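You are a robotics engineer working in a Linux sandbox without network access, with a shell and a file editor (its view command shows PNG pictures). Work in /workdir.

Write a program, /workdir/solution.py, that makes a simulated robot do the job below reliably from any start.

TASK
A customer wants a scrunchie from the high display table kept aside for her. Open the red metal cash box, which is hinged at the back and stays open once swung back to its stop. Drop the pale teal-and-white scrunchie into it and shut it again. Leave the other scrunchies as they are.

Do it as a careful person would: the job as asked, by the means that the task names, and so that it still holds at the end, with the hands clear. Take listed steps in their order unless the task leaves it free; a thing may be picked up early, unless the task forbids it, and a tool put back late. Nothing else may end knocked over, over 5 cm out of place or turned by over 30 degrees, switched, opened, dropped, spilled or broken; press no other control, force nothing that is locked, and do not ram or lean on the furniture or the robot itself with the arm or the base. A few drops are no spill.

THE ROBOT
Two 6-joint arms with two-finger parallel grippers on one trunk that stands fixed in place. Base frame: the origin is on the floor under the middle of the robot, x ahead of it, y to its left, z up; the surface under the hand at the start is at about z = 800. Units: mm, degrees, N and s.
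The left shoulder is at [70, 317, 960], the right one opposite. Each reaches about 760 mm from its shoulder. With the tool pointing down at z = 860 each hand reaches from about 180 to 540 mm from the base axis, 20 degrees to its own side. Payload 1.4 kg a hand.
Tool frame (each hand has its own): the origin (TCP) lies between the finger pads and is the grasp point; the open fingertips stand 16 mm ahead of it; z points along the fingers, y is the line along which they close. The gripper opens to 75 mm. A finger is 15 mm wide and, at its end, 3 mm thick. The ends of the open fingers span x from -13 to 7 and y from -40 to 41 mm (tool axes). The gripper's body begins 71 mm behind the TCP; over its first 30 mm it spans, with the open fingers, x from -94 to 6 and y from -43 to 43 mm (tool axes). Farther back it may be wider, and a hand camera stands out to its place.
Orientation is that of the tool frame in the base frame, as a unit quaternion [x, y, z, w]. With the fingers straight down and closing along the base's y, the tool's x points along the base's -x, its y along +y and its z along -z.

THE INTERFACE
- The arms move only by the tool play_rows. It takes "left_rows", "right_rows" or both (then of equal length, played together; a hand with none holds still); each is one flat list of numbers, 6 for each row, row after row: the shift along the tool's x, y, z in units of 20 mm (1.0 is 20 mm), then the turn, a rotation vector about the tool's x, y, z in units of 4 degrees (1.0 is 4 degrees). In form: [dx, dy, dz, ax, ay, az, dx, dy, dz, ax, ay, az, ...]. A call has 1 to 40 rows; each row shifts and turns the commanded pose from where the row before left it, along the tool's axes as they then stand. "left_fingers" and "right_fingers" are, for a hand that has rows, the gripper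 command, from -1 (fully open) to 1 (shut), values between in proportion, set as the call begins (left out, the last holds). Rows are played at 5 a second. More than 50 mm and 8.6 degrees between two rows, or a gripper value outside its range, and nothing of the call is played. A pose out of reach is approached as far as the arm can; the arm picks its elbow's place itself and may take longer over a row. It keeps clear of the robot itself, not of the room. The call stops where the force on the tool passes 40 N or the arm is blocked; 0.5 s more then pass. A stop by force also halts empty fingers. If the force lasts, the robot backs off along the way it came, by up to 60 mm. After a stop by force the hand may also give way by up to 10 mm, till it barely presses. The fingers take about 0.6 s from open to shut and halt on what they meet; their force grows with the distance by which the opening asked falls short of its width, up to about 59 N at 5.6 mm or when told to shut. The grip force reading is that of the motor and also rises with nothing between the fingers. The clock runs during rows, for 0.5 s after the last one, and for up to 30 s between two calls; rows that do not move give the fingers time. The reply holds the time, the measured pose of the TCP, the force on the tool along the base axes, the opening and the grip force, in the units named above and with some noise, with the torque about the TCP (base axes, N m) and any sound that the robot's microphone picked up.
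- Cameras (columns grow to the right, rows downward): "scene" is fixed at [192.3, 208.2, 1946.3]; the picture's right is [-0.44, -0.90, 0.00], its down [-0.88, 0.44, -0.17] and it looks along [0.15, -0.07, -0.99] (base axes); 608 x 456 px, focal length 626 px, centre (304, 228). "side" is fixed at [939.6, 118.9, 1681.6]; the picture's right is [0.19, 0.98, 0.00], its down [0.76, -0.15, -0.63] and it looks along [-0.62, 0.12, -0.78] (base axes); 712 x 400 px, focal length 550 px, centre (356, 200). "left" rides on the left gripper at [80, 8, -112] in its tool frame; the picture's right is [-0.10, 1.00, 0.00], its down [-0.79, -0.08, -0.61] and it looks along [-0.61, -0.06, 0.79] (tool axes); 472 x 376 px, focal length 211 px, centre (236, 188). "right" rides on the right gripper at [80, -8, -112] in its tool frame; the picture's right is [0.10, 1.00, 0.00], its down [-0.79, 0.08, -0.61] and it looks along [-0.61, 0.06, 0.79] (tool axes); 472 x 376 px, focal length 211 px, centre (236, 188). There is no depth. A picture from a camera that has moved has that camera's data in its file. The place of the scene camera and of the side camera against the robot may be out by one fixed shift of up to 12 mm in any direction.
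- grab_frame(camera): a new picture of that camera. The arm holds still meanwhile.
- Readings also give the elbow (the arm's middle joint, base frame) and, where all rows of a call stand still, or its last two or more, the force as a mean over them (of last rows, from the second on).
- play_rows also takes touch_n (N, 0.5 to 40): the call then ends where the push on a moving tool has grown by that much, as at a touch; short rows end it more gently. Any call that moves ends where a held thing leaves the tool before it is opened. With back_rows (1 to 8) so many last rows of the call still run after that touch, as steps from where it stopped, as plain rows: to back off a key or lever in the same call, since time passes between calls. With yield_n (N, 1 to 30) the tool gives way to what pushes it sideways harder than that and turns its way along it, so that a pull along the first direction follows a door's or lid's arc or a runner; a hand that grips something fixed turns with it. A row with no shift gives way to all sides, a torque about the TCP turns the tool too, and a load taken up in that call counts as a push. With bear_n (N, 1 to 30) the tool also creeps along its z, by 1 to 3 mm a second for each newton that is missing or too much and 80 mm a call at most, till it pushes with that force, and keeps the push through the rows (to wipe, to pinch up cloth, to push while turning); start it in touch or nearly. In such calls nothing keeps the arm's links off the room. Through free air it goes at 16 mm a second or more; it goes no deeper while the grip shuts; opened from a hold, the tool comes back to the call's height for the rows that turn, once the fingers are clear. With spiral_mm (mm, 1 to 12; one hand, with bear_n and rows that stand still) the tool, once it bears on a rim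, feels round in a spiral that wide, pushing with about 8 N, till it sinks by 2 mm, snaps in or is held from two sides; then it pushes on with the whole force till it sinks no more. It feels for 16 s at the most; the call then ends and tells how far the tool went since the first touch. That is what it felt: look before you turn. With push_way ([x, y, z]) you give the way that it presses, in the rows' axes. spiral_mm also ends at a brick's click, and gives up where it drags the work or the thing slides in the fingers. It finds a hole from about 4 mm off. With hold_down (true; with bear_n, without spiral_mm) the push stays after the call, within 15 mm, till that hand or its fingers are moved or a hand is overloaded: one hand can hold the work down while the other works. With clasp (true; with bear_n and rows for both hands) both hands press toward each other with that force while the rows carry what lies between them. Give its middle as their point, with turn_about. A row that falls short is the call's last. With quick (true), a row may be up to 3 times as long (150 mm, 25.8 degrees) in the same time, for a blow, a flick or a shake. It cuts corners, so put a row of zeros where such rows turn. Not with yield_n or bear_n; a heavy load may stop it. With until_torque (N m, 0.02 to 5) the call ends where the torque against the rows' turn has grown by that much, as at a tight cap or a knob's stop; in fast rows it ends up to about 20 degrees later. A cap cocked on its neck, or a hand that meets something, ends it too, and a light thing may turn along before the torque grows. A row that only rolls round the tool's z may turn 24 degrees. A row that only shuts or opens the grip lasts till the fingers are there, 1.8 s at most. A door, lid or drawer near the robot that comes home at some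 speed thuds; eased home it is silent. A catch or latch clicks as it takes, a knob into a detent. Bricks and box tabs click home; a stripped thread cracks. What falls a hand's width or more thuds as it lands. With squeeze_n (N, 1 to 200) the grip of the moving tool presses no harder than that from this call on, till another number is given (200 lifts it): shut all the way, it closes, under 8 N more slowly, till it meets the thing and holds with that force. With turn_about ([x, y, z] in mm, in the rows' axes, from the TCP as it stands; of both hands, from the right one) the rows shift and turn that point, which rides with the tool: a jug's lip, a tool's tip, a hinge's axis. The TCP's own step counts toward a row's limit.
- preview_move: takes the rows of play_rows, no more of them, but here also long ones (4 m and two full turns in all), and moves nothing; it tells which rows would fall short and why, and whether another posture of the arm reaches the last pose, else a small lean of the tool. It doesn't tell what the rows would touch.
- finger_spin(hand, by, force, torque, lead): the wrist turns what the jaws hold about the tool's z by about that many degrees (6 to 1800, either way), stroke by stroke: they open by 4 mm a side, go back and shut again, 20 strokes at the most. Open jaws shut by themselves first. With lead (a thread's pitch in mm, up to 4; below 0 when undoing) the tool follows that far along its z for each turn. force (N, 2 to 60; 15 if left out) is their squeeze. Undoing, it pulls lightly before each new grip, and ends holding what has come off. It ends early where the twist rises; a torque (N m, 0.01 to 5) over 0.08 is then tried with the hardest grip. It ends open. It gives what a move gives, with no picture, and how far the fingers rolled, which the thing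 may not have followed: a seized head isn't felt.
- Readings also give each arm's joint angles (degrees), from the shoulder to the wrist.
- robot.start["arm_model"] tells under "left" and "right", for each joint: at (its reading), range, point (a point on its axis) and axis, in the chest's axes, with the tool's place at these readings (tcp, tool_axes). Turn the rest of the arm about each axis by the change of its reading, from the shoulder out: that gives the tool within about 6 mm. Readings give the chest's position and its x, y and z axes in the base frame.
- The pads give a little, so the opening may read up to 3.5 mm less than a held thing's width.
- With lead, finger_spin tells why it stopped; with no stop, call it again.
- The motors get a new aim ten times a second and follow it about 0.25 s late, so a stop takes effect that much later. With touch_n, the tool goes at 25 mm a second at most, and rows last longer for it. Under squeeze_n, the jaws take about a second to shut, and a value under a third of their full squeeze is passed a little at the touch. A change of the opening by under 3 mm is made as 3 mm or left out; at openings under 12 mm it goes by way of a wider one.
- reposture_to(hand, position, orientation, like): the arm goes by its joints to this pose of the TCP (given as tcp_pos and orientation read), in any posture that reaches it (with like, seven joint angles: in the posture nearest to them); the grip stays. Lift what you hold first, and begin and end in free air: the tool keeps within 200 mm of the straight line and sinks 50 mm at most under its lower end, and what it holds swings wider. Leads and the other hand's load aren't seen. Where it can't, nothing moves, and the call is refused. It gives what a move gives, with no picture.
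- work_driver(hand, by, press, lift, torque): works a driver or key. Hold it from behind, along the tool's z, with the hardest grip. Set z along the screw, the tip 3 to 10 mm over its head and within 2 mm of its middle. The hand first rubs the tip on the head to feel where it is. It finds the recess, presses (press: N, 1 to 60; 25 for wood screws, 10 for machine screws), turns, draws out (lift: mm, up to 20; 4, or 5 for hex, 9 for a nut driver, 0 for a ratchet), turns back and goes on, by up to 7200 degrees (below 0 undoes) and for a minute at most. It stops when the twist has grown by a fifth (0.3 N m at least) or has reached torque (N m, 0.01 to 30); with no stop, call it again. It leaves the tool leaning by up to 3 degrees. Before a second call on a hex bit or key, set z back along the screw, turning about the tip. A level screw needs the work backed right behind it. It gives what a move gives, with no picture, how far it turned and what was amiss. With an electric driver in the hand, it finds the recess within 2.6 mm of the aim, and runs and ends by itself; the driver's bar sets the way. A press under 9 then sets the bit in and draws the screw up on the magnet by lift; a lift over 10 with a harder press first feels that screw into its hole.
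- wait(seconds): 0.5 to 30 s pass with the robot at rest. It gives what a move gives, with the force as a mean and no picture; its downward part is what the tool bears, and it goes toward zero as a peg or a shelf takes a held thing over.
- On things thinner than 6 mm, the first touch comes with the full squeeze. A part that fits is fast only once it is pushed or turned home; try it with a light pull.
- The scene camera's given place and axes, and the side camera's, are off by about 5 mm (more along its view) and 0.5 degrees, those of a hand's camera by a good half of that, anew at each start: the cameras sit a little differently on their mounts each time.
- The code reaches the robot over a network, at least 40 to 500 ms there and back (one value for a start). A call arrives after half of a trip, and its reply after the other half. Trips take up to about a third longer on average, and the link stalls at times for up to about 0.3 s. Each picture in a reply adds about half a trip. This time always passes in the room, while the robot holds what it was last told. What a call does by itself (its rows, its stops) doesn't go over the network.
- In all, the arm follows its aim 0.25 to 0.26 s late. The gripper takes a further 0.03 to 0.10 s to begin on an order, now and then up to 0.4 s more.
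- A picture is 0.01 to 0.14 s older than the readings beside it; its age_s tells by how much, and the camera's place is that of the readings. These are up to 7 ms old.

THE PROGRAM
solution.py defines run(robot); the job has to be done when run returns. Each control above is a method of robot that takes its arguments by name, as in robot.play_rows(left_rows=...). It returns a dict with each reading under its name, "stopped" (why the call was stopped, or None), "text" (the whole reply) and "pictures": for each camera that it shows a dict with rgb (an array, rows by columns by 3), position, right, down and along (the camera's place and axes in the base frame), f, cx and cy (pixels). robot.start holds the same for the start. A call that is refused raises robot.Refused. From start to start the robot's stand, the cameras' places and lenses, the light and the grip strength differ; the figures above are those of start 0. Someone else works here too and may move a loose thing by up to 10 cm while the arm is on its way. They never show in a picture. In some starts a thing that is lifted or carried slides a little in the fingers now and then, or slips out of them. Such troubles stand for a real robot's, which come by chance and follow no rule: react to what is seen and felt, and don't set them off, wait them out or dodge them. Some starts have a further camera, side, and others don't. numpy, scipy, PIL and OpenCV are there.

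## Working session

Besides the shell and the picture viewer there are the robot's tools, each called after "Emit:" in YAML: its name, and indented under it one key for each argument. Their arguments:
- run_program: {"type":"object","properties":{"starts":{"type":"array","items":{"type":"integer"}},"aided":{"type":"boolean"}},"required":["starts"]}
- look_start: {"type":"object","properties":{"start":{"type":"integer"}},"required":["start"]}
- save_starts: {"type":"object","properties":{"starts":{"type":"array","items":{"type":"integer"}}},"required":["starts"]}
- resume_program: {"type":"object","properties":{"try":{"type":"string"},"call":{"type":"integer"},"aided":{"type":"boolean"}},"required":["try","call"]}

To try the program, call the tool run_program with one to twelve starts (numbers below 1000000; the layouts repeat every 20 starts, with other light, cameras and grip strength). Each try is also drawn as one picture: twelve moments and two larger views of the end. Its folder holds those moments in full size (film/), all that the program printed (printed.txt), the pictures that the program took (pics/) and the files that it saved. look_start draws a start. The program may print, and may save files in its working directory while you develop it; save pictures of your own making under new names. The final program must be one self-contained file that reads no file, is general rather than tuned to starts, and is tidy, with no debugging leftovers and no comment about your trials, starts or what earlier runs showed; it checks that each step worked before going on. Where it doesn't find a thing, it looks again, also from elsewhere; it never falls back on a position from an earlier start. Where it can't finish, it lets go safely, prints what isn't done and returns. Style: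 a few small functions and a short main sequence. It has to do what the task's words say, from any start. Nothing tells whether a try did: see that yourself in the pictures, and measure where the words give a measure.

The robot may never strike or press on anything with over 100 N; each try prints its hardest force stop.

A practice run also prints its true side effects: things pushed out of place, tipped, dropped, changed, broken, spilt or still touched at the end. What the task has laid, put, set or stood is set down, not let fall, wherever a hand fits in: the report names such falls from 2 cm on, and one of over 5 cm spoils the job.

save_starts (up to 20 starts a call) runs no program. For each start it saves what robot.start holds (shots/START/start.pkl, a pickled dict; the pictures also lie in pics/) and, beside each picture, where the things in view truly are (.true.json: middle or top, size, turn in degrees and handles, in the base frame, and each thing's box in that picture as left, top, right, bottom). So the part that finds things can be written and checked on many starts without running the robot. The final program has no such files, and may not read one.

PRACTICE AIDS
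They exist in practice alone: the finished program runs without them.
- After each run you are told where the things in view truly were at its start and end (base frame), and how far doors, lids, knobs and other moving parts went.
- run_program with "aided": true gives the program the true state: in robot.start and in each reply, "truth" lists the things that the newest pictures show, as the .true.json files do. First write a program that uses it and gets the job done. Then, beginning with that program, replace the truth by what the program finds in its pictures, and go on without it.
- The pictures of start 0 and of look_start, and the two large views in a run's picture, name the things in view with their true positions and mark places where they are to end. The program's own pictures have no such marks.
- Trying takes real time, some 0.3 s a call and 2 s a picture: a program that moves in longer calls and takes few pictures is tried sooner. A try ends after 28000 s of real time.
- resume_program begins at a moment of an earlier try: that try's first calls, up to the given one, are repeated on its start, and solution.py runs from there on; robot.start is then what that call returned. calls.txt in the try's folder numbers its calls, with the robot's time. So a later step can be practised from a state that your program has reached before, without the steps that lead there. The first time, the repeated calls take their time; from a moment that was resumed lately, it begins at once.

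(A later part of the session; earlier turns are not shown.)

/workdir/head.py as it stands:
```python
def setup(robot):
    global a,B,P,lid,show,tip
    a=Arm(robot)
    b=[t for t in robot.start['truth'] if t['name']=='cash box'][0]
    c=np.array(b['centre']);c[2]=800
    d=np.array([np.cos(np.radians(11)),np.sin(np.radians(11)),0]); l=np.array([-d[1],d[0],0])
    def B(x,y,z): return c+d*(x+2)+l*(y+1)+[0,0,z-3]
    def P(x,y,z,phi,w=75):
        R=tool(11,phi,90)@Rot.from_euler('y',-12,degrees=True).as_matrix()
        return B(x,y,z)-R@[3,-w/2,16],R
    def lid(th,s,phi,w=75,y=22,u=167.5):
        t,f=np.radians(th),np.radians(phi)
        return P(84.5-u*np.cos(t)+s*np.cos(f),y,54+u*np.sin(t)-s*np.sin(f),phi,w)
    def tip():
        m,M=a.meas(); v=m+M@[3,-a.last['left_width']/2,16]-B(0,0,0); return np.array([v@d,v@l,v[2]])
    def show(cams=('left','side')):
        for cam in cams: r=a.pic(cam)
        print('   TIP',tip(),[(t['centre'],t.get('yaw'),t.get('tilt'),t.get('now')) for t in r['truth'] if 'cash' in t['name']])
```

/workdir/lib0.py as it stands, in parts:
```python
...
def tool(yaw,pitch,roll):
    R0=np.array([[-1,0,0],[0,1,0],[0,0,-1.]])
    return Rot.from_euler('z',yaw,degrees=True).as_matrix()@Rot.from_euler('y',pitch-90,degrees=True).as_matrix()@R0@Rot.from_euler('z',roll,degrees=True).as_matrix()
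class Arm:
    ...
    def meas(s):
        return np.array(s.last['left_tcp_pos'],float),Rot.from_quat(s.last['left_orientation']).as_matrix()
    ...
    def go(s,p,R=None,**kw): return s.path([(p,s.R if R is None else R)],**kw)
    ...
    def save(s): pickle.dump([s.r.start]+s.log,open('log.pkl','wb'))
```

View /workdir/view/a.png

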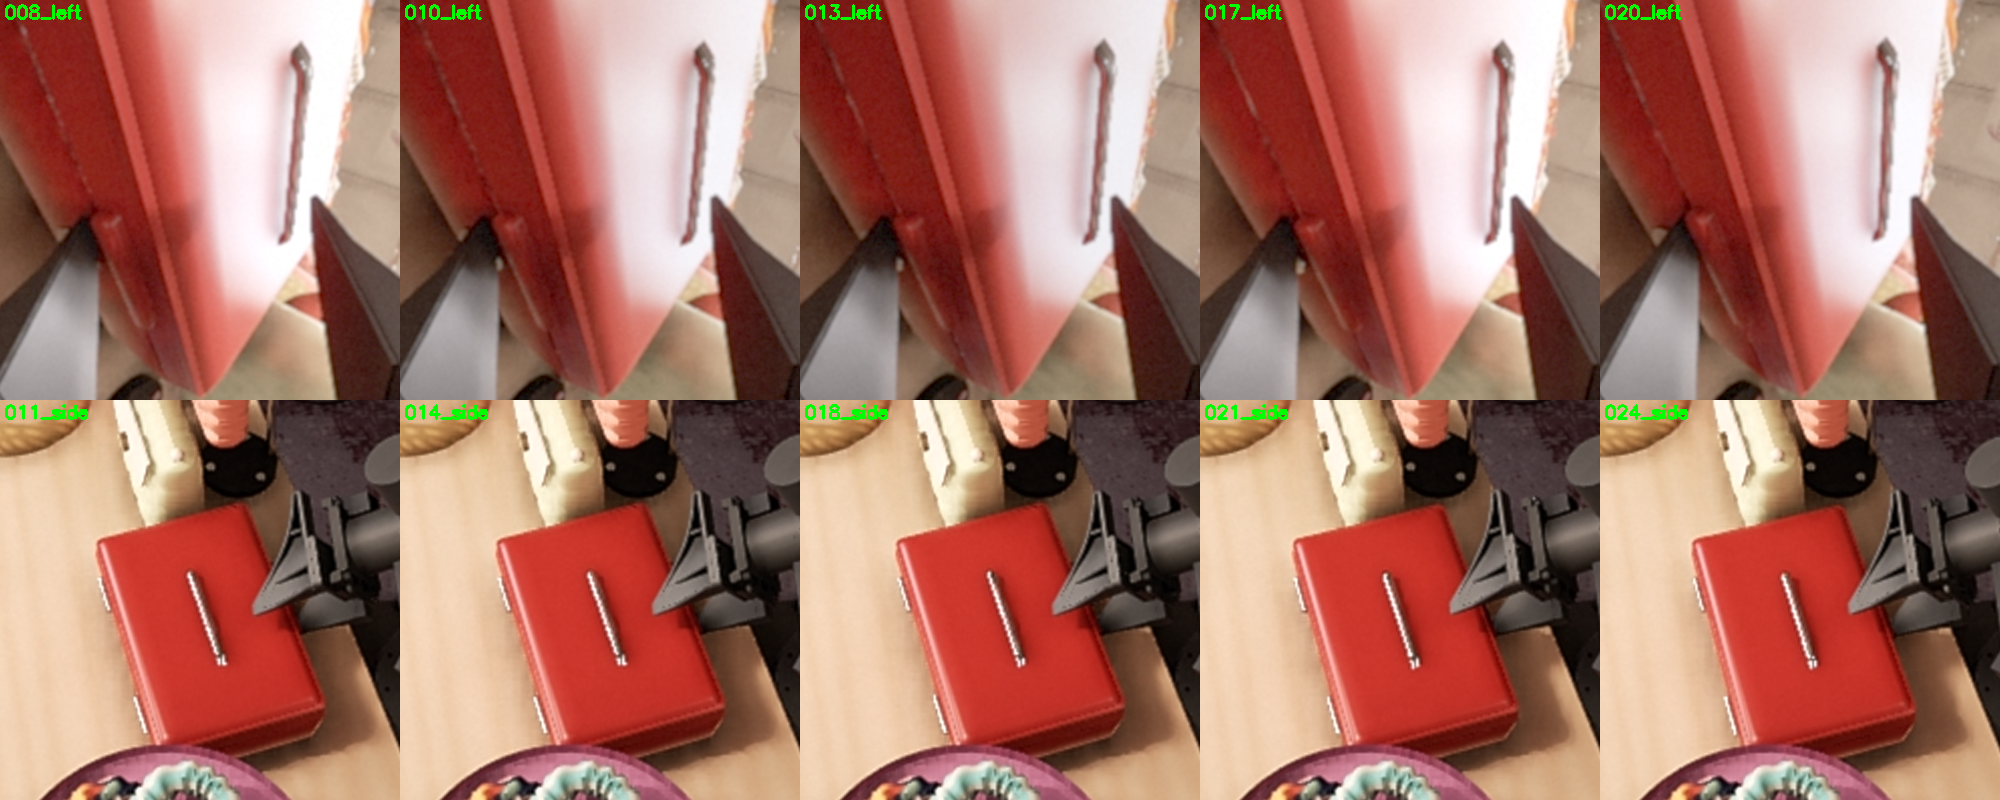

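```bash
cd /workdir && cat >> lib0.py <<'E'
def settle(a,p,R,n=3,tol=1.0,**kw):
    """command p + offset so that measured lands at p"""
    off=getattr(a,'off',np.zeros(3))
    for i in range(n):
        a.go(p+off,R,still=2,**kw); e=p-a.meas()[0]
        if np.linalg.norm(e)<tol: break
        if i<n-1: off=off+np.clip(e,-6,6)
    a.off=off
E
cat > body.py <<'E'
def run(robot):
    setup(robot)
    def H(th,phi,dn=0):
        R=tool(11,phi,90); t=np.radians(th); u,n=84.5,40+dn
        return B(84.5-u*np.cos(t)+n*np.sin(t),10,54+u*np.sin(t)+n*np.cos(t))-R@[3,0,9],R
    a.go([210,470,1050],tool(10,80,0))
    a.go(*H(0,75,70),left_fingers=0.3)
    a.go(*H(0,75,20),still=2)
    a.go(*H(0,75,-5),step=5,still=3); show()
    a.go(*H(0,75,-10),step=5,still=3); show()
    a.go(*H(0,75,-13),step=5,still=3); show()
    a.go(*H(0,75,-13),still=5,left_fingers=1); show()
    for th in(5,10,15,20,30,40,50,60):
        a.go(*H(th,75,-3),step=3,still=2); show(); print(a.last['left_moment'])
    a.go(a.p,still=8,left_fingers=0.3); show()
    a.go(a.p+[0,0,60],still=3); show()
    a.save()
E
cat lib0.py head.py body.py > solution.py
```

```text
(no output)
```

Emit:
run_program:
  starts: [12]
  aided: true

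```text
start 12: the program ran to its end; ended at 42 s after 45 calls; force stops 0; side effects: float box was pushed out of place; picture: runs/009_start12/film.png
truly, at the start (base frame, mm): scrunchie middle [497.0, 473.0, 971.0], turned -10.0 degrees; cash box middle [457.0, 243.0, 826.0], turned -79.0 degrees; shoe riser middle [515.0, -407.0, 828.0], turned 100.0 degrees; sneaker middle [516.0, -412.0, 904.0], turned 94.0 degrees; zip pouch middle [503.0, -165.0, 857.0], turned 100.0 degrees; sneaker middle [656.0, -400.0, 848.0], turned 92.0 degrees; scrunchie middle [458.0, 502.0, 943.0], turned -110.0 degrees; sweater on a hanger middle [156.0, 942.0, 941.0], turned 86.0 degrees; scrunchie middle [489.0, 601.0, 943.0], turned -160.0 degrees; sweater on a hanger middle [111.0, 945.0, 941.0], turned 86.0 degrees; quilted handbag middle [484.0, 25.0, 880.0], turned 100.0 degrees; visor middle [689.0, -121.0, 836.0], turned 96.0 degrees; woven shoulder bag middle [436.0, 11.0, 1072.0], turned 100.0 degrees; pedestal tray middle [521.0, 534.0, 873.0], turned 100.0 degrees; scrunchie middle [526.0, 563.0, 971.0], turned -60.0 degrees; buckle sandal middle [766.0, -423.0, 834.0], turned 112.0 degrees
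truly, at the end (base frame, mm): scrunchie middle [497.0, 473.0, 971.0], turned -10.0 degrees; cash box middle [508.0, 254.0, 827.0], turned -78.0 degrees; cash box lid middle [506.0, 254.0, 876.0], turned to -0.0 degrees (shut 0.0, open 105.0); shoe riser middle [515.0, -407.0, 828.0], turned 100.0 degrees; sneaker middle [516.0, -412.0, 904.0], turned 94.0 degrees; zip pouch middle [503.0, -165.0, 857.0], turned 100.0 degrees; scrunchie middle [558.0, 469.0, 943.0], turned 100.0 degrees; scrunchie middle [458.0, 502.0, 943.0], turned -110.0 degrees; woven shoulder bag middle [436.0, 11.0, 1072.0], turned 100.0 degrees; quilted handbag middle [484.0, 25.0, 880.0], turned 100.0 degrees; sneaker middle [656.0, -400.0, 848.0], turned 92.0 degrees; pedestal tray middle [521.0, 534.0, 873.0], turned 100.0 degrees; scrunchie middle [526.0, 563.0, 971.0], turned -60.0 degrees; scrunchie middle [585.0, 565.0, 943.0], turned 150.0 degrees; sunglasses middle [633.0, 490.0, 826.0], turned 82.0 degrees; visor middle [689.0, -121.0, 836.0], turned 96.0 degrees
truly, parts that move: cash box lid turns from 0 (shut) to 105 (open) degrees: -0 at the start, -0 to 0.1 on the way, -0 at the end
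 -1.68, 7.46] w 26.5 0.0 stop None
   TIP [-10.4   9.   86. ] [([457.0, 243.0, 827.0], -79.0, 0, None), ([455.0, 243.0, 876.0], None, None, -0.0)]
t 13.5 err [ 0.4 -0.9 15.2] F [1.64, -1.27, 8.12] w 26.5 0.1 stop None
   TIP [-10.4   8.9  85.8] [([457.0, 243.0, 827.0], -79.0, 0, None), ([455.0, 243.0, 876.0], None, None, -0.0)]
t 16.0 err [-0.9 -0.6 13.1] F [0.04, -0.64, 6.47] w 7.8 54.5 stop None
   TIP [-2.7  9.6 86.3] [([457.0, 243.0, 827.0], -79.0, 0, None), ([455.0, 243.0, 876.0], None, None, -0.0)]
t 18.8 err [-3.8 -0.9 -3.2] F [-6.57, 1.49, -4.01] w 7.8 53.9 stop None
   TIP [-2.4 10.  87.3] [([457.0, 243.0, 827.0], -79.0, 0, None), ([455.0, 243.0, 876.0], None, None, -0.0)]
[0.2, -0.06, -0.05]
t 20.9 err [-7.6 -1.5 -9.6] F [-5.5, 1.07, -6.14] w 7.8 53.8 stop None
   TIP [-2.5 10.2 87.8] [([457.0, 243.0, 827.0], -79.0, 0, None), ([455.0, 243.0, 876.0], None, None, 0.0)]
[0.26, -0.13, -0.05]
t 23.0 err [-12.   -2.1 -15.5] F [-6.3, 1.12, -8.76] w 7.8 54.7 stop None
   TIP [-2.5 10.4 88.4] [([457.0, 243.0, 827.0], -79.0, 0, None), ([455.0, 243.0, 877.0], None, None, 0.0)]
[0.19, -0.06, -0.05]
t 25.1 err [-16.8  -2.8 -21.2] F [-7.62, 1.11, -9.21] w 7.8 53.6 stop None
   TIP [-2.5 10.6 88.8] [([457.0, 243.0, 827.0], -79.0, 0, None), ([455.0, 243.0, 877.0], None, None, 0.0)]
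[0.25, -0.04, -0.02]
t 27.8 err [-23.7  -3.  -30.7] F [-9.52, 1.77, -12.97] w 7.6 54.2 stop None
   TIP [ 2.1 11.8 90. ] [([461.0, 245.0, 827.0], -78.0, 0, None), ([459.0, 245.0, 877.0], None, None, 0.1)]
[0.17, 0.09, 0.01]
t 30.5 err [-22.4  -1.8 -34.1] F [-8.37, 1.15, -13.47] w 7.6 54.4 stop None
   TIP [17.3 12.7 95. ] [([476.0, 249.0, 832.0], -78.0, 0, None), ([474.0, 249.0, 882.0], None, None, 0.1)]
[0.15, 0.03, 0.06]
t 33.2 err [-21.2  -3.5 -35.6] F [-9.49, 1.22, -13.12] w 7.6 54.2 stop None
   TIP [33.1 10.8 99.3] [([492.0, 251.0, 836.0], -78.0, 0, None), ([490.0, 251.0, 886.0], None, None, 0.1)]
[0.18, 0.04, 0.08]
t 35.9 err [-20.4  -3.1 -37.2] F [-9.6, 1.47, -13.34] w 7.6 54.1 stop None
   TIP [ 49.8  11.1 100.9] [([508.0, 255.0, 837.0], -78.0, 0, None), ([506.0, 254.0, 887.0], None, None, 0.1)]
[0.22, -0.01, 0.08]
t 39.0 err [-3.3 -0.9 -9. ] F [1.92, -0.58, -1.83] w 26.7 0.0 stop None
   TIP [ 59.2   9.8 126.8] [([508.0, 254.0, 827.0], -78.0, 0, None), ([506.0, 254.0, 876.0], None, None, -0.0)]
t 41.1 err [-2.2 -0.5  5.5] F [-7.14, 1.26, -2.4] w 26.7 0.1 stop None
   TIP [ 61.2   9.7 200.9] [([508.0, 254.0, 827.0], -78.0, 0, None), ([506.0, 254.0, 876.0], None, None, -0.0)]
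```

```bash
cd /workdir && cat > body.py <<'E'
def run(robot):
    setup(robot)
    R=tool(11,78,90)
    def H(dd,dz): return B(dd-2,10,94+dz)-R@[3,0,9],R
    a.go([210,470,1050],tool(10,80,0))
    a.go(*H(0,70),left_fingers=0.1)
    a.go(*H(0,20),still=2)
    a.go(*H(0,-10),step=5,still=3)
    a.go(*H(0,-10),still=5,left_fingers=1); show(('left',))
    for dd,dz in((0,15),(-5,30),(-10,45),(-10,60)):
        a.go(*H(dd,dz),step=4,still=3); show(('left',))
    a.go(*H(0,0),step=4,still=3); show(('left',))
    a.go(a.p,still=8,left_fingers=0.3)
    a.go(a.p+[0,0,60],still=3)
    a.save()
E
cat lib0.py head.py body.py > solution.py
```

```text
(no output)
```

Emit:
run_program:
  starts: [0,1,2,3,4,5]
  aided: true

```text
start 0: the program ran to its end; ended at 31 s after 18 calls; force stops 0; side effects: none; picture: runs/010_start0/film.png
truly, at the start (base frame, mm): scrunchie middle [426.0, 403.0, 971.0], turned -10.0 degrees; cash box middle [386.0, 172.0, 826.0], turned -79.0 degrees; zip pouch middle [432.0, -236.0, 857.0], turned 100.0 degrees; shoe riser middle [444.0, -478.0, 828.0], turned 100.0 degrees; sneaker middle [445.0, -483.0, 904.0], turned 94.0 degrees; scrunchie middle [387.0, 432.0, 943.0], turned -110.0 degrees; scrunchie middle [418.0, 531.0, 943.0], turned -160.0 degrees; quilted handbag middle [414.0, -46.0, 880.0], turned 100.0 degrees; woven shoulder bag middle [365.0, -59.0, 1072.0], turned 100.0 degrees; pedestal tray middle [451.0, 463.0, 873.0], turned 100.0 degrees; scrunchie middle [456.0, 492.0, 971.0], turned -60.0 degrees; visor middle [618.0, -192.0, 836.0], turned 96.0 degrees; sneaker middle [585.0, -471.0, 848.0], turned 92.0 degrees; sweater on a hanger middle [85.0, 871.0, 941.0], turned 86.0 degrees; sweater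 on a hanger middle [40.0, 875.0, 941.0], turned 86.0 degrees; scrunchie middle [488.0, 398.0, 943.0], turned 100.0 degrees
truly, at the end (base frame, mm): scrunchie middle [426.0, 403.0, 971.0], turned -10.0 degrees; cash box middle [366.0, 170.0, 827.0], turned -76.0 degrees; cash box lid middle [364.0, 169.0, 876.0], turned to -0.0 degrees (shut 0.0, open 105.0); zip pouch middle [432.0, -236.0, 857.0], turned 100.0 degrees; shoe riser middle [444.0, -478.0, 828.0], turned 100.0 degrees; sneaker middle [445.0, -483.0, 904.0], turned 94.0 degrees; quilted handbag middle [414.0, -46.0, 880.0], turned 100.0 degrees; scrunchie middle [488.0, 398.0, 943.0], turned 100.0 degrees; woven shoulder bag middle [365.0, -59.0, 1072.0], turned 100.0 degrees; scrunchie middle [387.0, 432.0, 943.0], turned -110.0 degrees; pedestal tray middle [451.0, 463.0, 873.0], turned 100.0 degrees; scrunchie middle [456.0, 492.0, 971.0], turned -60.0 degrees; visor middle [618.0, -192.0, 836.0], turned 96.0 degrees; sneaker middle [585.0, -471.0, 848.0], turned 92.0 degrees; scrunchie middle [514.0, 495.0, 943.0], turned 150.0 degrees; sunglasses middle [563.0, 419.0, 826.0], turned 82.0 degrees
truly, parts that move: cash box lid turns from 0 (shut) to 105 (open) degrees: -0 at the start, -0 to 0.1 on the way, -0 at the end
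t 2.1 err [-1.3  1.6 -3.5] F [-2.3, -0.6, -4.0] w 74.9 0.0 stop None
t 5.8 err [-3.4  0.4  1. ] F [-6.2, 3.7, -3.4] w 34.1 0.0 stop None
t 7.2 err [-0.  -2.   4.8] F [0.05, -0.08, 1.69] w 34.1 0.0 stop None
t 9.7 err [ 0.2 -1.5 10.9] F [1.56, -1.74, 7.61] w 34.1 0.0 stop None
t 11.8 err [ 2.  -0.9  9.5] F [-0.96, 0.58, 4.63] w 7.7 58.3 stop None
   TIP [-2.3  8.8 85.8] [([386.0, 172.0, 827.0], -79.0, 0, None), ([384.0, 172.0, 876.0], None, None, -0.0)]
t 14.6 err [ -7.4  -1.6 -14. ] F [-5.25, 3.67, -9.04] w 7.7 59.0 stop None
   TIP [-12.6   9.9  87.4] [([377.0, 172.0, 827.0], -77.0, 0, None), ([375.0, 171.0, 876.0], None, None, 0.0)]
t 16.9 err [-13.4   0.6 -26.4] F [-2.94, 2.39, -13.34] w 7.7 59.3 stop None
   TIP [-23.8  13.4  90.1] [([365.0, 175.0, 828.0], -76.0, 1, None), ([363.0, 174.0, 878.0], None, None, 0.1)]
t 19.1 err [-11.6   0.  -31.5] F [0.26, 0.94, -14.68] w 7.7 59.4 stop None
   TIP [-27.3  12.7 100.1] [([361.0, 174.0, 838.0], -76.0, 2, None), ([360.0, 172.0, 888.0], None, None, 0.1)]
t 21.3 err [-11.2  -1.  -31.7] F [0.93, 0.13, -14.04] w 7.7 59.2 stop None
   TIP [-27.1  11.6 114.9] [([362.0, 172.0, 852.0], -76.0, 2, None), ([361.0, 171.0, 902.0], None, None, 0.1)]
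t 26.0 err [-16.8  -2.8   0.7] F [2.0, -4.31, 5.46] w 7.7 59.0 stop None
   TIP [-22.7  10.6  87.2] [([366.0, 170.0, 827.0], -76.0, 0, None), ([364.0, 169.0, 876.0], None, None, -0.0)]
t 28.8 err [-8.1 -2.6  0.2] F [1.54, -3.16, 3.32] w 26.6 0.4 stop None
t 30.5 err [-2.5 -2.  -5.6] F [-1.15, -0.07, -2.04] w 26.6 0.1 stop None

start 1: the program ran to its end; ended at 29 s after 18 calls; force stops 0; side effects: none; picture: runs/010_start1/film.png
truly, at the start (base frame, mm): scrunchie middle [497.0, 473.0, 971.0], turned -10.0 degrees; cash box middle [457.0, 243.0, 826.0], turned -79.0 degrees; shoe riser middle [515.0, -407.0, 828.0], turned 100.0 degrees; sneaker middle [516.0, -412.0, 904.0], turned 94.0 degrees; zip pouch middle [503.0, -165.0, 857.0], turned 100.0 degrees; sneaker middle [656.0, -400.0, 848.0], turned 92.0 degrees; scrunchie middle [458.0, 502.0, 943.0], turned -110.0 degrees; scrunchie middle [489.0, 601.0, 943.0], turned -160.0 degrees; sweater on a hanger middle [156.0, 942.0, 941.0], turned 86.0 degrees; sweater on a hanger middle [111.0, 945.0, 941.0], turned 86.0 degrees; quilted handbag middle [484.0, 25.0, 880.0], turned 100.0 degrees; sweater on a hanger middle [65.0, 949.0, 941.0], turned 86.0 degrees; visor middle [689.0, -121.0, 836.0], turned 96.0 degrees; woven shoulder bag middle [436.0, 11.0, 1072.0], turned 100.0 degrees; pedestal tray middle [521.0, 534.0, 873.0], turned 100.0 degrees; scrunchie middle [526.0, 563.0, 971.0], turned -60.0 degrees
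truly, at the end (base frame, mm): scrunchie middle [497.0, 473.0, 971.0], turned -10.0 degrees; cash box middle [434.0, 240.0, 827.0], turned -77.0 degrees; cash box lid middle [432.0, 239.0, 876.0], turned to -0.0 degrees (shut 0.0, open 105.0); shoe riser middle [515.0, -407.0, 828.0], turned 100.0 degrees; sneaker middle [516.0, -412.0, 904.0], turned 94.0 degrees; zip pouch middle [503.0, -165.0, 857.0], turned 100.0 degrees; quilted handbag middle [484.0, 25.0, 880.0], turned 100.0 degrees; woven shoulder bag middle [436.0, 11.0, 1072.0], turned 100.0 degrees; scrunchie middle [558.0, 469.0, 943.0], turned 100.0 degrees; scrunchie middle [458.0, 502.0, 943.0], turned -110.0 degrees; sneaker middle [656.0, -400.0, 848.0], turned 92.0 degrees; pedestal tray middle [521.0, 534.0, 873.0], turned 100.0 degrees; scrunchie middle [526.0, 563.0, 971.0], turned -60.0 degrees; visor middle [689.0, -121.0, 836.0], turned 96.0 degrees; scrunchie middle [585.0, 565.0, 943.0], turned 150.0 degrees; sunglasses middle [633.0, 490.0, 826.0], turned 82.0 degrees
truly, parts that move: cash box lid turns from 0 (shut) to 105 (open) degrees: -0 at the start, -0 to 0.1 on the way, -0 at the end
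t 2.2 err [-0.1  3.  -2.5] F [-0.8, 0.8, -2.0] w 75.0 0.0 stop None
t 5.9 err [-0.1  1.3  2.3] F [3.8, -1.3, 2.9] w 33.8 0.1 stop None
t 7.2 err [ 0.8 -0.6  5.2] F [0.86, 0.18, 2.55] w 33.8 0.1 stop None
t 9.6 err [ 1.6 -0.7 11.1] F [2.09, -1.2, 6.86] w 33.8 0.0 stop None
t 11.6 err [1.9 0.6 8.6] F [-2.24, 0.6, 2.96] w 7.8 51.2 stop None
   TIP [-2.2 10.2 84.9] [([457.0, 243.0, 827.0], -79.0, 0, None), ([455.0, 243.0, 876.0], None, None, -0.0)]
t 14.2 err [ -7.7  -0.5 -14.7] F [-5.44, 1.68, -8.31] w 7.8 50.5 stop None
   TIP [-12.8  11.   86.7] [([447.0, 242.0, 827.0], -78.0, 0, None), ([445.0, 241.0, 876.0], None, None, 0.0)]
t 16.3 err [-14.7  -0.  -28.6] F [-2.64, 1.29, -11.91] w 7.8 51.3 stop None
   TIP [-25.4  12.9  87.9] [([434.0, 242.0, 827.0], -76.0, 0, None), ([432.0, 242.0, 877.0], None, None, 0.1)]
t 18.3 err [-17.3   0.8 -37.3] F [0.43, 0.68, -14.08] w 7.8 50.8 stop None
   TIP [-33.3  14.4  94.3] [([425.0, 242.0, 832.0], -77.0, 2, None), ([424.0, 241.0, 882.0], None, None, 0.1)]
t 20.4 err [-15.   -0.5 -38.9] F [0.64, 0.26, -14.24] w 7.8 50.7 stop None
   TIP [-31.3  12.7 107.7] [([427.0, 242.0, 845.0], -77.0, 2, None), ([426.0, 241.0, 896.0], None, None, 0.1)]
t 24.8 err [-19.3  -2.    0.3] F [3.34, -2.68, 5.58] w 7.8 50.8 stop None
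   TIP [-25.2  11.8  86.8] [([434.0, 240.0, 827.0], -77.0, 0, None), ([432.0, 239.0, 876.0], None, None, -0.0)]
t 27.5 err [-10.9  -1.8   0.7] F [1.44, -1.53, 2.62] w 26.7 0.5 stop None
t 29.0 err [-0.7 -2.5 -5.8] F [0.32, -0.55, -1.55] w 26.7 0.0 stop None

start 2: the program ran to its end; ended at 33 s after 18 calls; force stops 0; side effects: none; picture: runs/010_start2/film.png
truly, at the start (base frame, mm): scrunchie middle [461.0, 438.0, 971.0], turned -10.0 degrees; cash box middle [422.0, 208.0, 826.0], turned -79.0 degrees; zip pouch middle [467.0, -201.0, 857.0], turned 100.0 degrees; shoe riser middle [479.0, -443.0, 828.0], turned 100.0 degrees; sneaker middle [480.0, -448.0, 904.0], turned 94.0 degrees; scrunchie middle [423.0, 467.0, 943.0], turned -110.0 degrees; scrunchie middle [454.0, 566.0, 943.0], turned -160.0 degrees; quilted handbag middle [449.0, -10.0, 880.0], turned 100.0 degrees; woven shoulder bag middle [401.0, -24.0, 1072.0], turned 100.0 degrees; pedestal tray middle [486.0, 498.0, 873.0], turned 100.0 degrees; scrunchie middle [491.0, 528.0, 971.0], turned -60.0 degrees; sneaker middle [620.0, -436.0, 848.0], turned 92.0 degrees; sweater on a hanger middle [121.0, 907.0, 941.0], turned 86.0 degrees; visor middle [654.0, -157.0, 836.0], turned 96.0 degrees; sweater on a hanger middle [75.0, 910.0, 941.0], turned 86.0 degrees; scrunchie middle [523.0, 434.0, 943.0], turned 100.0 degrees
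truly, at the end (base frame, mm): scrunchie middle [461.0, 438.0, 971.0], turned -10.0 degrees; cash box middle [407.0, 204.0, 827.0], turned -83.0 degrees; cash box lid middle [405.0, 204.0, 876.0], turned to -0.0 degrees (shut 0.0, open 105.0); zip pouch middle [467.0, -201.0, 857.0], turned 100.0 degrees; shoe riser middle [479.0, -443.0, 828.0], turned 100.0 degrees; sneaker middle [480.0, -448.0, 904.0], turned 94.0 degrees; quilted handbag middle [449.0, -12.0, 880.0], turned 100.0 degrees; woven shoulder bag middle [401.0, -24.0, 1072.0], turned 100.0 degrees; scrunchie middle [523.0, 434.0, 943.0], turned 100.0 degrees; scrunchie middle [423.0, 467.0, 943.0], turned -110.0 degrees; pedestal tray middle [486.0, 498.0, 873.0], turned 100.0 degrees; scrunchie middle [491.0, 528.0, 971.0], turned -60.0 degrees; scrunchie middle [550.0, 530.0, 943.0], turned 150.0 degrees; sunglasses middle [598.0, 454.0, 826.0], turned 82.0 degrees; sneaker middle [620.0, -436.0, 848.0], turned 92.0 degrees; scrunchie middle [454.0, 566.0, 943.0], turned -160.0 degrees
truly, parts that move: cash box lid turns from 0 (shut) to 105 (open) degrees: -0 at the start, -0 to 0.1 on the way, -0 at the end
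t 2.1 err [-1.1  1.2 -3.6] F [-1.3, 0.3, -3.3] w 75.1 0.0 stop None
t 6.0 err [-3.2  1.5  0.6] F [-8.4, 3.3, -3.2] w 34.3 0.0 stop None
t 7.6 err [ 0.2 -0.8  4.4] F [1.24, -0.24, 2.04] w 34.3 0.1 stop None
t 10.2 err [ 1.2 -0.8  8.4] F [0.04, -0.41, 4.13] w 34.0 0.1 stop None
t 12.3 err [-3.4 -0.4  5.5] F [-0.49, -0.66, 3.27] w 8.1 52.0 stop None
   TIP [-8.2 10.  81.8] [([422.0, 208.0, 827.0], -79.0, 0, None), ([420.0, 207.0, 876.0], None, None, -0.0)]
t 15.5 err [-10.   -2.5 -17.7] F [-5.21, 2.29, -10.25] w 7.8 52.2 stop None
   TIP [-15.6   9.1  83.6] [([415.0, 206.0, 827.0], -81.0, 0, None), ([413.0, 206.0, 877.0], None, None, 0.1)]
t 18.1 err [-17.3  -0.4 -28.6] F [-3.16, 2.18, -13.93] w 7.8 52.1 stop None
   TIP [-28.2  12.9  87.9] [([402.0, 209.0, 829.0], -82.0, 1, None), ([400.0, 208.0, 879.0], None, None, 0.1)]
t 20.6 err [-15.4  -1.  -35.9] F [0.19, 0.63, -14.88] w 7.6 52.0 stop None
   TIP [-31.5  12.2  95.7] [([399.0, 208.0, 836.0], -82.0, 2, None), ([397.0, 207.0, 886.0], None, None, 0.1)]
t 23.2 err [-14.   -2.7 -36.1] F [-1.34, 0.89, -14.76] w 7.6 52.0 stop None
   TIP [-30.4  10.2 110.5] [([401.0, 206.0, 851.0], -82.0, 2, None), ([398.0, 205.0, 901.0], None, None, 0.1)]
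t 28.2 err [-16.6  -3.4  -2.7] F [2.07, -2.61, 4.03] w 7.8 52.4 stop None
   TIP [-22.7   9.7  83.7] [([407.0, 204.0, 827.0], -83.0, 0, None), ([405.0, 204.0, 876.0], None, None, -0.0)]
t 31.4 err [-8.3 -1.8 -2. ] F [1.55, -1.25, 1.21] w 26.7 0.8 stop None
t 33.2 err [-2.1 -2.4 -5.2] F [0.0, -0.57, -1.73] w 26.7 0.0 stop None

start 3: the program ran to its end; ended at 31 s after 18 calls; force stops 0; side effects: none; picture: runs/010_start3/film.png
truly, at the start (base frame, mm): scrunchie middle [426.0, 403.0, 971.0], turned -10.0 degrees; cash box middle [386.0, 172.0, 826.0], turned -79.0 degrees; zip pouch middle [432.0, -236.0, 857.0], turned 100.0 degrees; shoe riser middle [444.0, -478.0, 828.0], turned 100.0 degrees; sneaker middle [445.0, -483.0, 904.0], turned 94.0 degrees; scrunchie middle [387.0, 432.0, 943.0], turned -110.0 degrees; scrunchie middle [418.0, 531.0, 943.0], turned -160.0 degrees; quilted handbag middle [414.0, -46.0, 880.0], turned 100.0 degrees; woven shoulder bag middle [365.0, -59.0, 1072.0], turned 100.0 degrees; pedestal tray middle [451.0, 463.0, 873.0], turned 100.0 degrees; scrunchie middle [456.0, 492.0, 971.0], turned -60.0 degrees; visor middle [618.0, -192.0, 836.0], turned 96.0 degrees; sneaker middle [585.0, -471.0, 848.0], turned 92.0 degrees; scrunchie middle [488.0, 398.0, 943.0], turned 100.0 degrees; scrunchie middle [514.0, 495.0, 943.0], turned 150.0 degrees; sweater on a hanger middle [85.0, 871.0, 941.0], turned 86.0 degrees
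truly, at the end (base frame, mm): scrunchie middle [426.0, 403.0, 971.0], turned -10.0 degrees; cash box middle [374.0, 170.0, 827.0], turned -78.0 degrees; cash box lid middle [371.0, 170.0, 876.0], turned to -0.0 degrees (shut 0.0, open 105.0); zip pouch middle [432.0, -236.0, 857.0], turned 100.0 degrees; shoe riser middle [444.0, -478.0, 828.0], turned 100.0 degrees; sneaker middle [445.0, -483.0, 904.0], turned 94.0 degrees; scrunchie middle [488.0, 398.0, 943.0], turned 100.0 degrees; quilted handbag middle [414.0, -46.0, 880.0], turned 100.0 degrees; scrunchie middle [387.0, 432.0, 943.0], turned -110.0 degrees; woven shoulder bag middle [365.0, -59.0, 1072.0], turned 100.0 degrees; pedestal tray middle [451.0, 463.0, 873.0], turned 100.0 degrees; scrunchie middle [456.0, 492.0, 971.0], turned -60.0 degrees; visor middle [618.0, -192.0, 836.0], turned 96.0 degrees; sneaker middle [585.0, -471.0, 848.0], turned 92.0 degrees; scrunchie middle [514.0, 495.0, 943.0], turned 150.0 degrees; sunglasses middle [563.0, 419.0, 826.0], turned 82.0 degrees
truly, parts that move: cash box lid turns from 0 (shut) to 105 (open) degrees: -0 at the start, -0 to 0.2 on the way, -0 at the end
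t 2.1 err [-2.   0.6 -3.8] F [-1.1, -0.2, -3.0] w 75.0 0.0 stop None
t 5.7 err [-1.6  1.4  0.2] F [-3.8, 1.5, -0.6] w 33.4 0.0 stop None
t 7.2 err [ 2.  -1.1  2.6] F [0.51, 0.22, 2.18] w 33.4 0.0 stop None
t 9.6 err [ 1.5 -1.1 14. ] F [2.21, -1.82, 9.45] w 33.3 0.1 stop None
t 11.7 err [-0.3 -0.7 12.1] F [0.16, -0.65, 7.75] w 7.8 52.4 stop None
   TIP [-4.8  9.3 88.4] [([386.0, 172.0, 827.0], -79.0, 0, None), ([384.0, 172.0, 876.0], None, None, -0.0)]
t 14.6 err [ -3.4  -0.3 -11.4] F [-5.01, 2.96, -8.94] w 7.8 51.9 stop None
   TIP [-8.2 10.4 90. ] [([383.0, 172.0, 827.0], -79.0, 0, None), ([381.0, 172.0, 877.0], None, None, 0.1)]
t 17.0 err [ -9.4   0.4 -24.6] F [-0.81, 1.9, -12.03] w 7.8 52.0 stop None
   TIP [-19.6  12.4  91.8] [([372.0, 173.0, 828.0], -77.0, 1, None), ([370.0, 173.0, 878.0], None, None, 0.1)]
t 19.3 err [ -9.7   0.2 -31.5] F [-0.46, 1.24, -14.49] w 7.8 52.1 stop None
   TIP [-25.2  12.5 100. ] [([368.0, 175.0, 835.0], -78.0, 3, None), ([365.0, 172.0, 885.0], None, None, 0.2)]
t 21.6 err [ -8.5  -0.4 -33.3] F [0.31, 0.76, -14.57] w 7.8 52.4 stop None
   TIP [-24.2  11.7 113.2] [([370.0, 174.0, 848.0], -78.0, 3, None), ([366.0, 171.0, 898.0], None, None, 0.2)]
t 26.3 err [-11.8  -2.    2.9] F [2.2, -2.96, 6.01] w 7.7 52.3 stop None
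   TIP [-17.3  10.3  89.3] [([374.0, 170.0, 827.0], -78.0, 0, None), ([371.0, 170.0, 876.0], None, None, -0.0)]
t 29.5 err [-3.  -3.8  3.7] F [1.0, -2.3, 2.87] w 26.7 0.4 stop None
t 31.1 err [-2.5 -1.  -5. ] F [-0.19, -0.25, -2.45] w 26.7 0.1 stop None

start 4: the program ran to its end; ended at 31 s after 18 calls; force stops 0; side effects: none; picture: runs/010_start4/film.png
truly, at the start (base frame, mm): scrunchie middle [497.0, 473.0, 971.0], turned -10.0 degrees; cash box middle [457.0, 243.0, 826.0], turned -79.0 degrees; shoe riser middle [515.0, -407.0, 828.0], turned 100.0 degrees; sneaker middle [516.0, -412.0, 904.0], turned 94.0 degrees; zip pouch middle [503.0, -165.0, 857.0], turned 100.0 degrees; sneaker middle [656.0, -400.0, 848.0], turned 92.0 degrees; scrunchie middle [458.0, 502.0, 943.0], turned -110.0 degrees; scrunchie middle [489.0, 601.0, 943.0], turned -160.0 degrees; sweater on a hanger middle [156.0, 942.0, 941.0], turned 86.0 degrees; sweater on a hanger middle [111.0, 945.0, 941.0], turned 86.0 degrees; quilted handbag middle [484.0, 25.0, 880.0], turned 100.0 degrees; visor middle [689.0, -121.0, 836.0], turned 96.0 degrees; pedestal tray middle [521.0, 534.0, 873.0], turned 100.0 degrees; sweater on a hanger middle [65.0, 949.0, 941.0], turned 86.0 degrees; woven shoulder bag middle [436.0, 11.0, 1072.0], turned 100.0 degrees; scrunchie middle [526.0, 563.0, 971.0], turned -60.0 degrees
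truly, at the end (base frame, mm): scrunchie middle [497.0, 473.0, 971.0], turned -10.0 degrees; cash box middle [437.0, 240.0, 827.0], turned -77.0 degrees; cash box lid middle [435.0, 240.0, 876.0], turned to -0.0 degrees (shut 0.0, open 105.0); shoe riser middle [515.0, -407.0, 828.0], turned 100.0 degrees; sneaker middle [516.0, -412.0, 904.0], turned 94.0 degrees; zip pouch middle [503.0, -165.0, 857.0], turned 100.0 degrees; quilted handbag middle [484.0, 25.0, 880.0], turned 100.0 degrees; scrunchie middle [558.0, 469.0, 943.0], turned 100.0 degrees; woven shoulder bag middle [436.0, 11.0, 1072.0], turned 100.0 degrees; scrunchie middle [458.0, 502.0, 943.0], turned -110.0 degrees; sneaker middle [656.0, -400.0, 848.0], turned 92.0 degrees; pedestal tray middle [521.0, 534.0, 873.0], turned 100.0 degrees; scrunchie middle [526.0, 563.0, 971.0], turned -60.0 degrees; visor middle [689.0, -121.0, 836.0], turned 96.0 degrees; scrunchie middle [585.0, 565.0, 943.0], turned 150.0 degrees; sunglasses middle [633.0, 490.0, 826.0], turned 82.0 degrees
truly, parts that move: cash box lid turns from 0 (shut) to 105 (open) degrees: -0 at the start, -0 to 0.1 on the way, -0 at the end
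t 2.3 err [-1.5  1.6 -4. ] F [-1.5, 1.5, -2.3] w 74.9 0.1 stop None
t 5.9 err [-3.1  0.3  1.1] F [-6.8, 2.4, -2.1] w 33.9 0.1 stop None
t 7.4 err [ 0.3 -0.8  5. ] F [-1.28, 0.78, 1.18] w 33.9 0.1 stop None
t 9.8 err [ 0.6 -0.6 11.9] F [2.5, -1.15, 6.94] w 33.9 0.2 stop None
t 11.8 err [1.2 0.  9.5] F [0.56, -0.11, 4.51] w 7.7 58.5 stop None
   TIP [-2.9  9.8 85.9] [([457.0, 243.0, 827.0], -79.0, 0, None), ([455.0, 243.0, 876.0], None, None, -0.0)]
t 14.7 err [ -4.3  -0.5 -14.2] F [-5.16, 1.87, -8.73] w 7.7 57.3 stop None
   TIP [-9.  10.4 87.2] [([451.0, 242.0, 827.0], -78.0, 0, None), ([449.0, 241.0, 876.0], None, None, 0.0)]
t 16.9 err [-14.   -1.1 -27.8] F [-2.75, 1.18, -12.01] w 7.7 57.2 stop None
   TIP [-24.7  11.6  88.6] [([436.0, 241.0, 827.0], -77.0, 0, None), ([434.0, 241.0, 877.0], None, None, 0.1)]
t 19.2 err [-15.9  -0.6 -37.4] F [0.38, 0.55, -13.81] w 7.7 57.9 stop None
   TIP [-31.9  12.7  94.2] [([430.0, 243.0, 832.0], -77.0, 2, None), ([427.0, 241.0, 882.0], None, None, 0.1)]
t 21.5 err [-14.7  -1.4 -39.1] F [-0.03, 0.57, -14.68] w 7.7 57.7 stop None
   TIP [-31.   11.7 107.5] [([431.0, 242.0, 845.0], -77.0, 2, None), ([428.0, 240.0, 895.0], None, None, 0.1)]
t 26.1 err [-17.2  -1.7   0.8] F [3.72, -2.41, 5.7] w 7.7 57.5 stop None
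   TIP [-22.8  11.6  87.2] [([437.0, 240.0, 827.0], -77.0, 0, None), ([435.0, 240.0, 876.0], None, None, -0.0)]
t 28.9 err [-8.8 -0.7  0.8] F [1.43, -1.09, 2.39] w 26.6 0.3 stop None
t 30.6 err [-0.6 -2.4 -6.6] F [0.0, -0.54, -2.21] w 26.6 0.0 stop None

start 5: the program ran to its end; ended at 29 s after 18 calls; force stops 0; side effects: none; picture: runs/010_start5/film.png
truly, at the start (base frame, mm): scrunchie middle [461.0, 438.0, 971.0], turned -10.0 degrees; cash box middle [422.0, 208.0, 826.0], turned -79.0 degrees; zip pouch middle [467.0, -201.0, 857.0], turned 100.0 degrees; shoe riser middle [479.0, -443.0, 828.0], turned 100.0 degrees; sneaker middle [480.0, -448.0, 904.0], turned 94.0 degrees; scrunchie middle [423.0, 467.0, 943.0], turned -110.0 degrees; scrunchie middle [454.0, 566.0, 943.0], turned -160.0 degrees; quilted handbag middle [449.0, -10.0, 880.0], turned 100.0 degrees; woven shoulder bag middle [401.0, -24.0, 1072.0], turned 100.0 degrees; pedestal tray middle [486.0, 498.0, 873.0], turned 100.0 degrees; scrunchie middle [491.0, 528.0, 971.0], turned -60.0 degrees; sneaker middle [620.0, -436.0, 848.0], turned 92.0 degrees; visor middle [654.0, -157.0, 836.0], turned 96.0 degrees; sweater on a hanger middle [121.0, 907.0, 941.0], turned 86.0 degrees; scrunchie middle [523.0, 434.0, 943.0], turned 100.0 degrees; sweater on a hanger middle [75.0, 910.0, 941.0], turned 86.0 degrees
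truly, at the end (base frame, mm): scrunchie middle [461.0, 438.0, 971.0], turned -10.0 degrees; cash box middle [406.0, 205.0, 827.0], turned -78.0 degrees; cash box lid middle [404.0, 205.0, 876.0], turned to -0.0 degrees (shut 0.0, open 105.0); zip pouch middle [467.0, -201.0, 857.0], turned 100.0 degrees; shoe riser middle [479.0, -443.0, 828.0], turned 100.0 degrees; sneaker middle [480.0, -448.0, 904.0], turned 94.0 degrees; quilted handbag middle [449.0, -10.0, 880.0], turned 100.0 degrees; scrunchie middle [523.0, 434.0, 943.0], turned 100.0 degrees; woven shoulder bag middle [401.0, -24.0, 1072.0], turned 100.0 degrees; scrunchie middle [423.0, 467.0, 943.0], turned -110.0 degrees; pedestal tray middle [486.0, 498.0, 873.0], turned 100.0 degrees; scrunchie middle [491.0, 528.0, 971.0], turned -60.0 degrees; scrunchie middle [550.0, 530.0, 943.0], turned 150.0 degrees; sunglasses middle [598.0, 454.0, 826.0], turned 82.0 degrees; sneaker middle [620.0, -436.0, 848.0], turned 92.0 degrees; scrunchie middle [454.0, 566.0, 943.0], turned -160.0 degrees
truly, parts that move: cash box lid turns from 0 (shut) to 105 (open) degrees: -0 at the start, -0 to 0.1 on the way, -0 at the end
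t 2.0 err [-3.4  1.3 -3.8] F [-0.7, 0.7, -3.6] w 75.0 0.1 stop None
t 5.6 err [-3.1  1.6 -0.2] F [-3.1, 1.9, -1.3] w 33.4 0.0 stop None
t 7.0 err [ 1.3 -0.7  3.9] F [1.42, -0.12, 1.91] w 33.4 0.1 stop None
t 9.3 err [ 1.9 -0.6 12.2] F [2.41, -1.23, 8.13] w 33.4 0.0 stop None
t 11.3 err [-0.1 -0.4  9.8] F [0.81, -0.69, 6.18] w 7.8 55.4 stop None
   TIP [-4.6  9.6 86.1] [([422.0, 208.0, 827.0], -79.0, 0, None), ([420.0, 207.0, 876.0], None, None, -0.0)]
t 13.9 err [ -4.8  -0.8 -13.9] F [-5.12, 2.59, -9.09] w 7.8 54.4 stop None
   TIP [-9.7 10.1 87.5] [([417.0, 207.0, 827.0], -79.0, 0, None), ([415.0, 207.0, 877.0], None, None, 0.0)]
t 16.0 err [-12.7   0.5 -27. ] F [-3.69, 2.89, -13.02] w 7.8 55.0 stop None
   TIP [-23.1  13.   89.5] [([403.0, 209.0, 827.0], -78.0, 0, None), ([401.0, 208.0, 877.0], None, None, 0.1)]
t 18.0 err [-13.2   0.4 -35.2] F [0.13, 0.6, -14.65] w 7.6 55.0 stop None
   TIP [-28.9  13.3  96.4] [([397.0, 209.0, 834.0], -78.0, 2, None), ([396.0, 207.0, 884.0], None, None, 0.1)]
t 20.1 err [-11.   -0.9 -35.4] F [-0.55, 0.97, -14.39] w 7.6 54.7 stop None
   TIP [-27.   11.6 111.2] [([400.0, 208.0, 848.0], -78.0, 2, None), ([398.0, 206.0, 898.0], None, None, 0.1)]
t 24.5 err [-14.9  -1.5   0.7] F [2.93, -2.82, 6.33] w 7.6 55.5 stop None
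   TIP [-20.4  11.4  87.1] [([406.0, 205.0, 827.0], -78.0, 0, None), ([404.0, 205.0, 876.0], None, None, -0.0)]
t 27.2 err [-6.  -2.6  1.5] F [1.46, -1.51, 2.54] w 26.8 0.3 stop None
t 28.8 err [-1.2 -2.  -7.5] F [0.5, -0.88, -1.35] w 26.6 0.0 stop None
```

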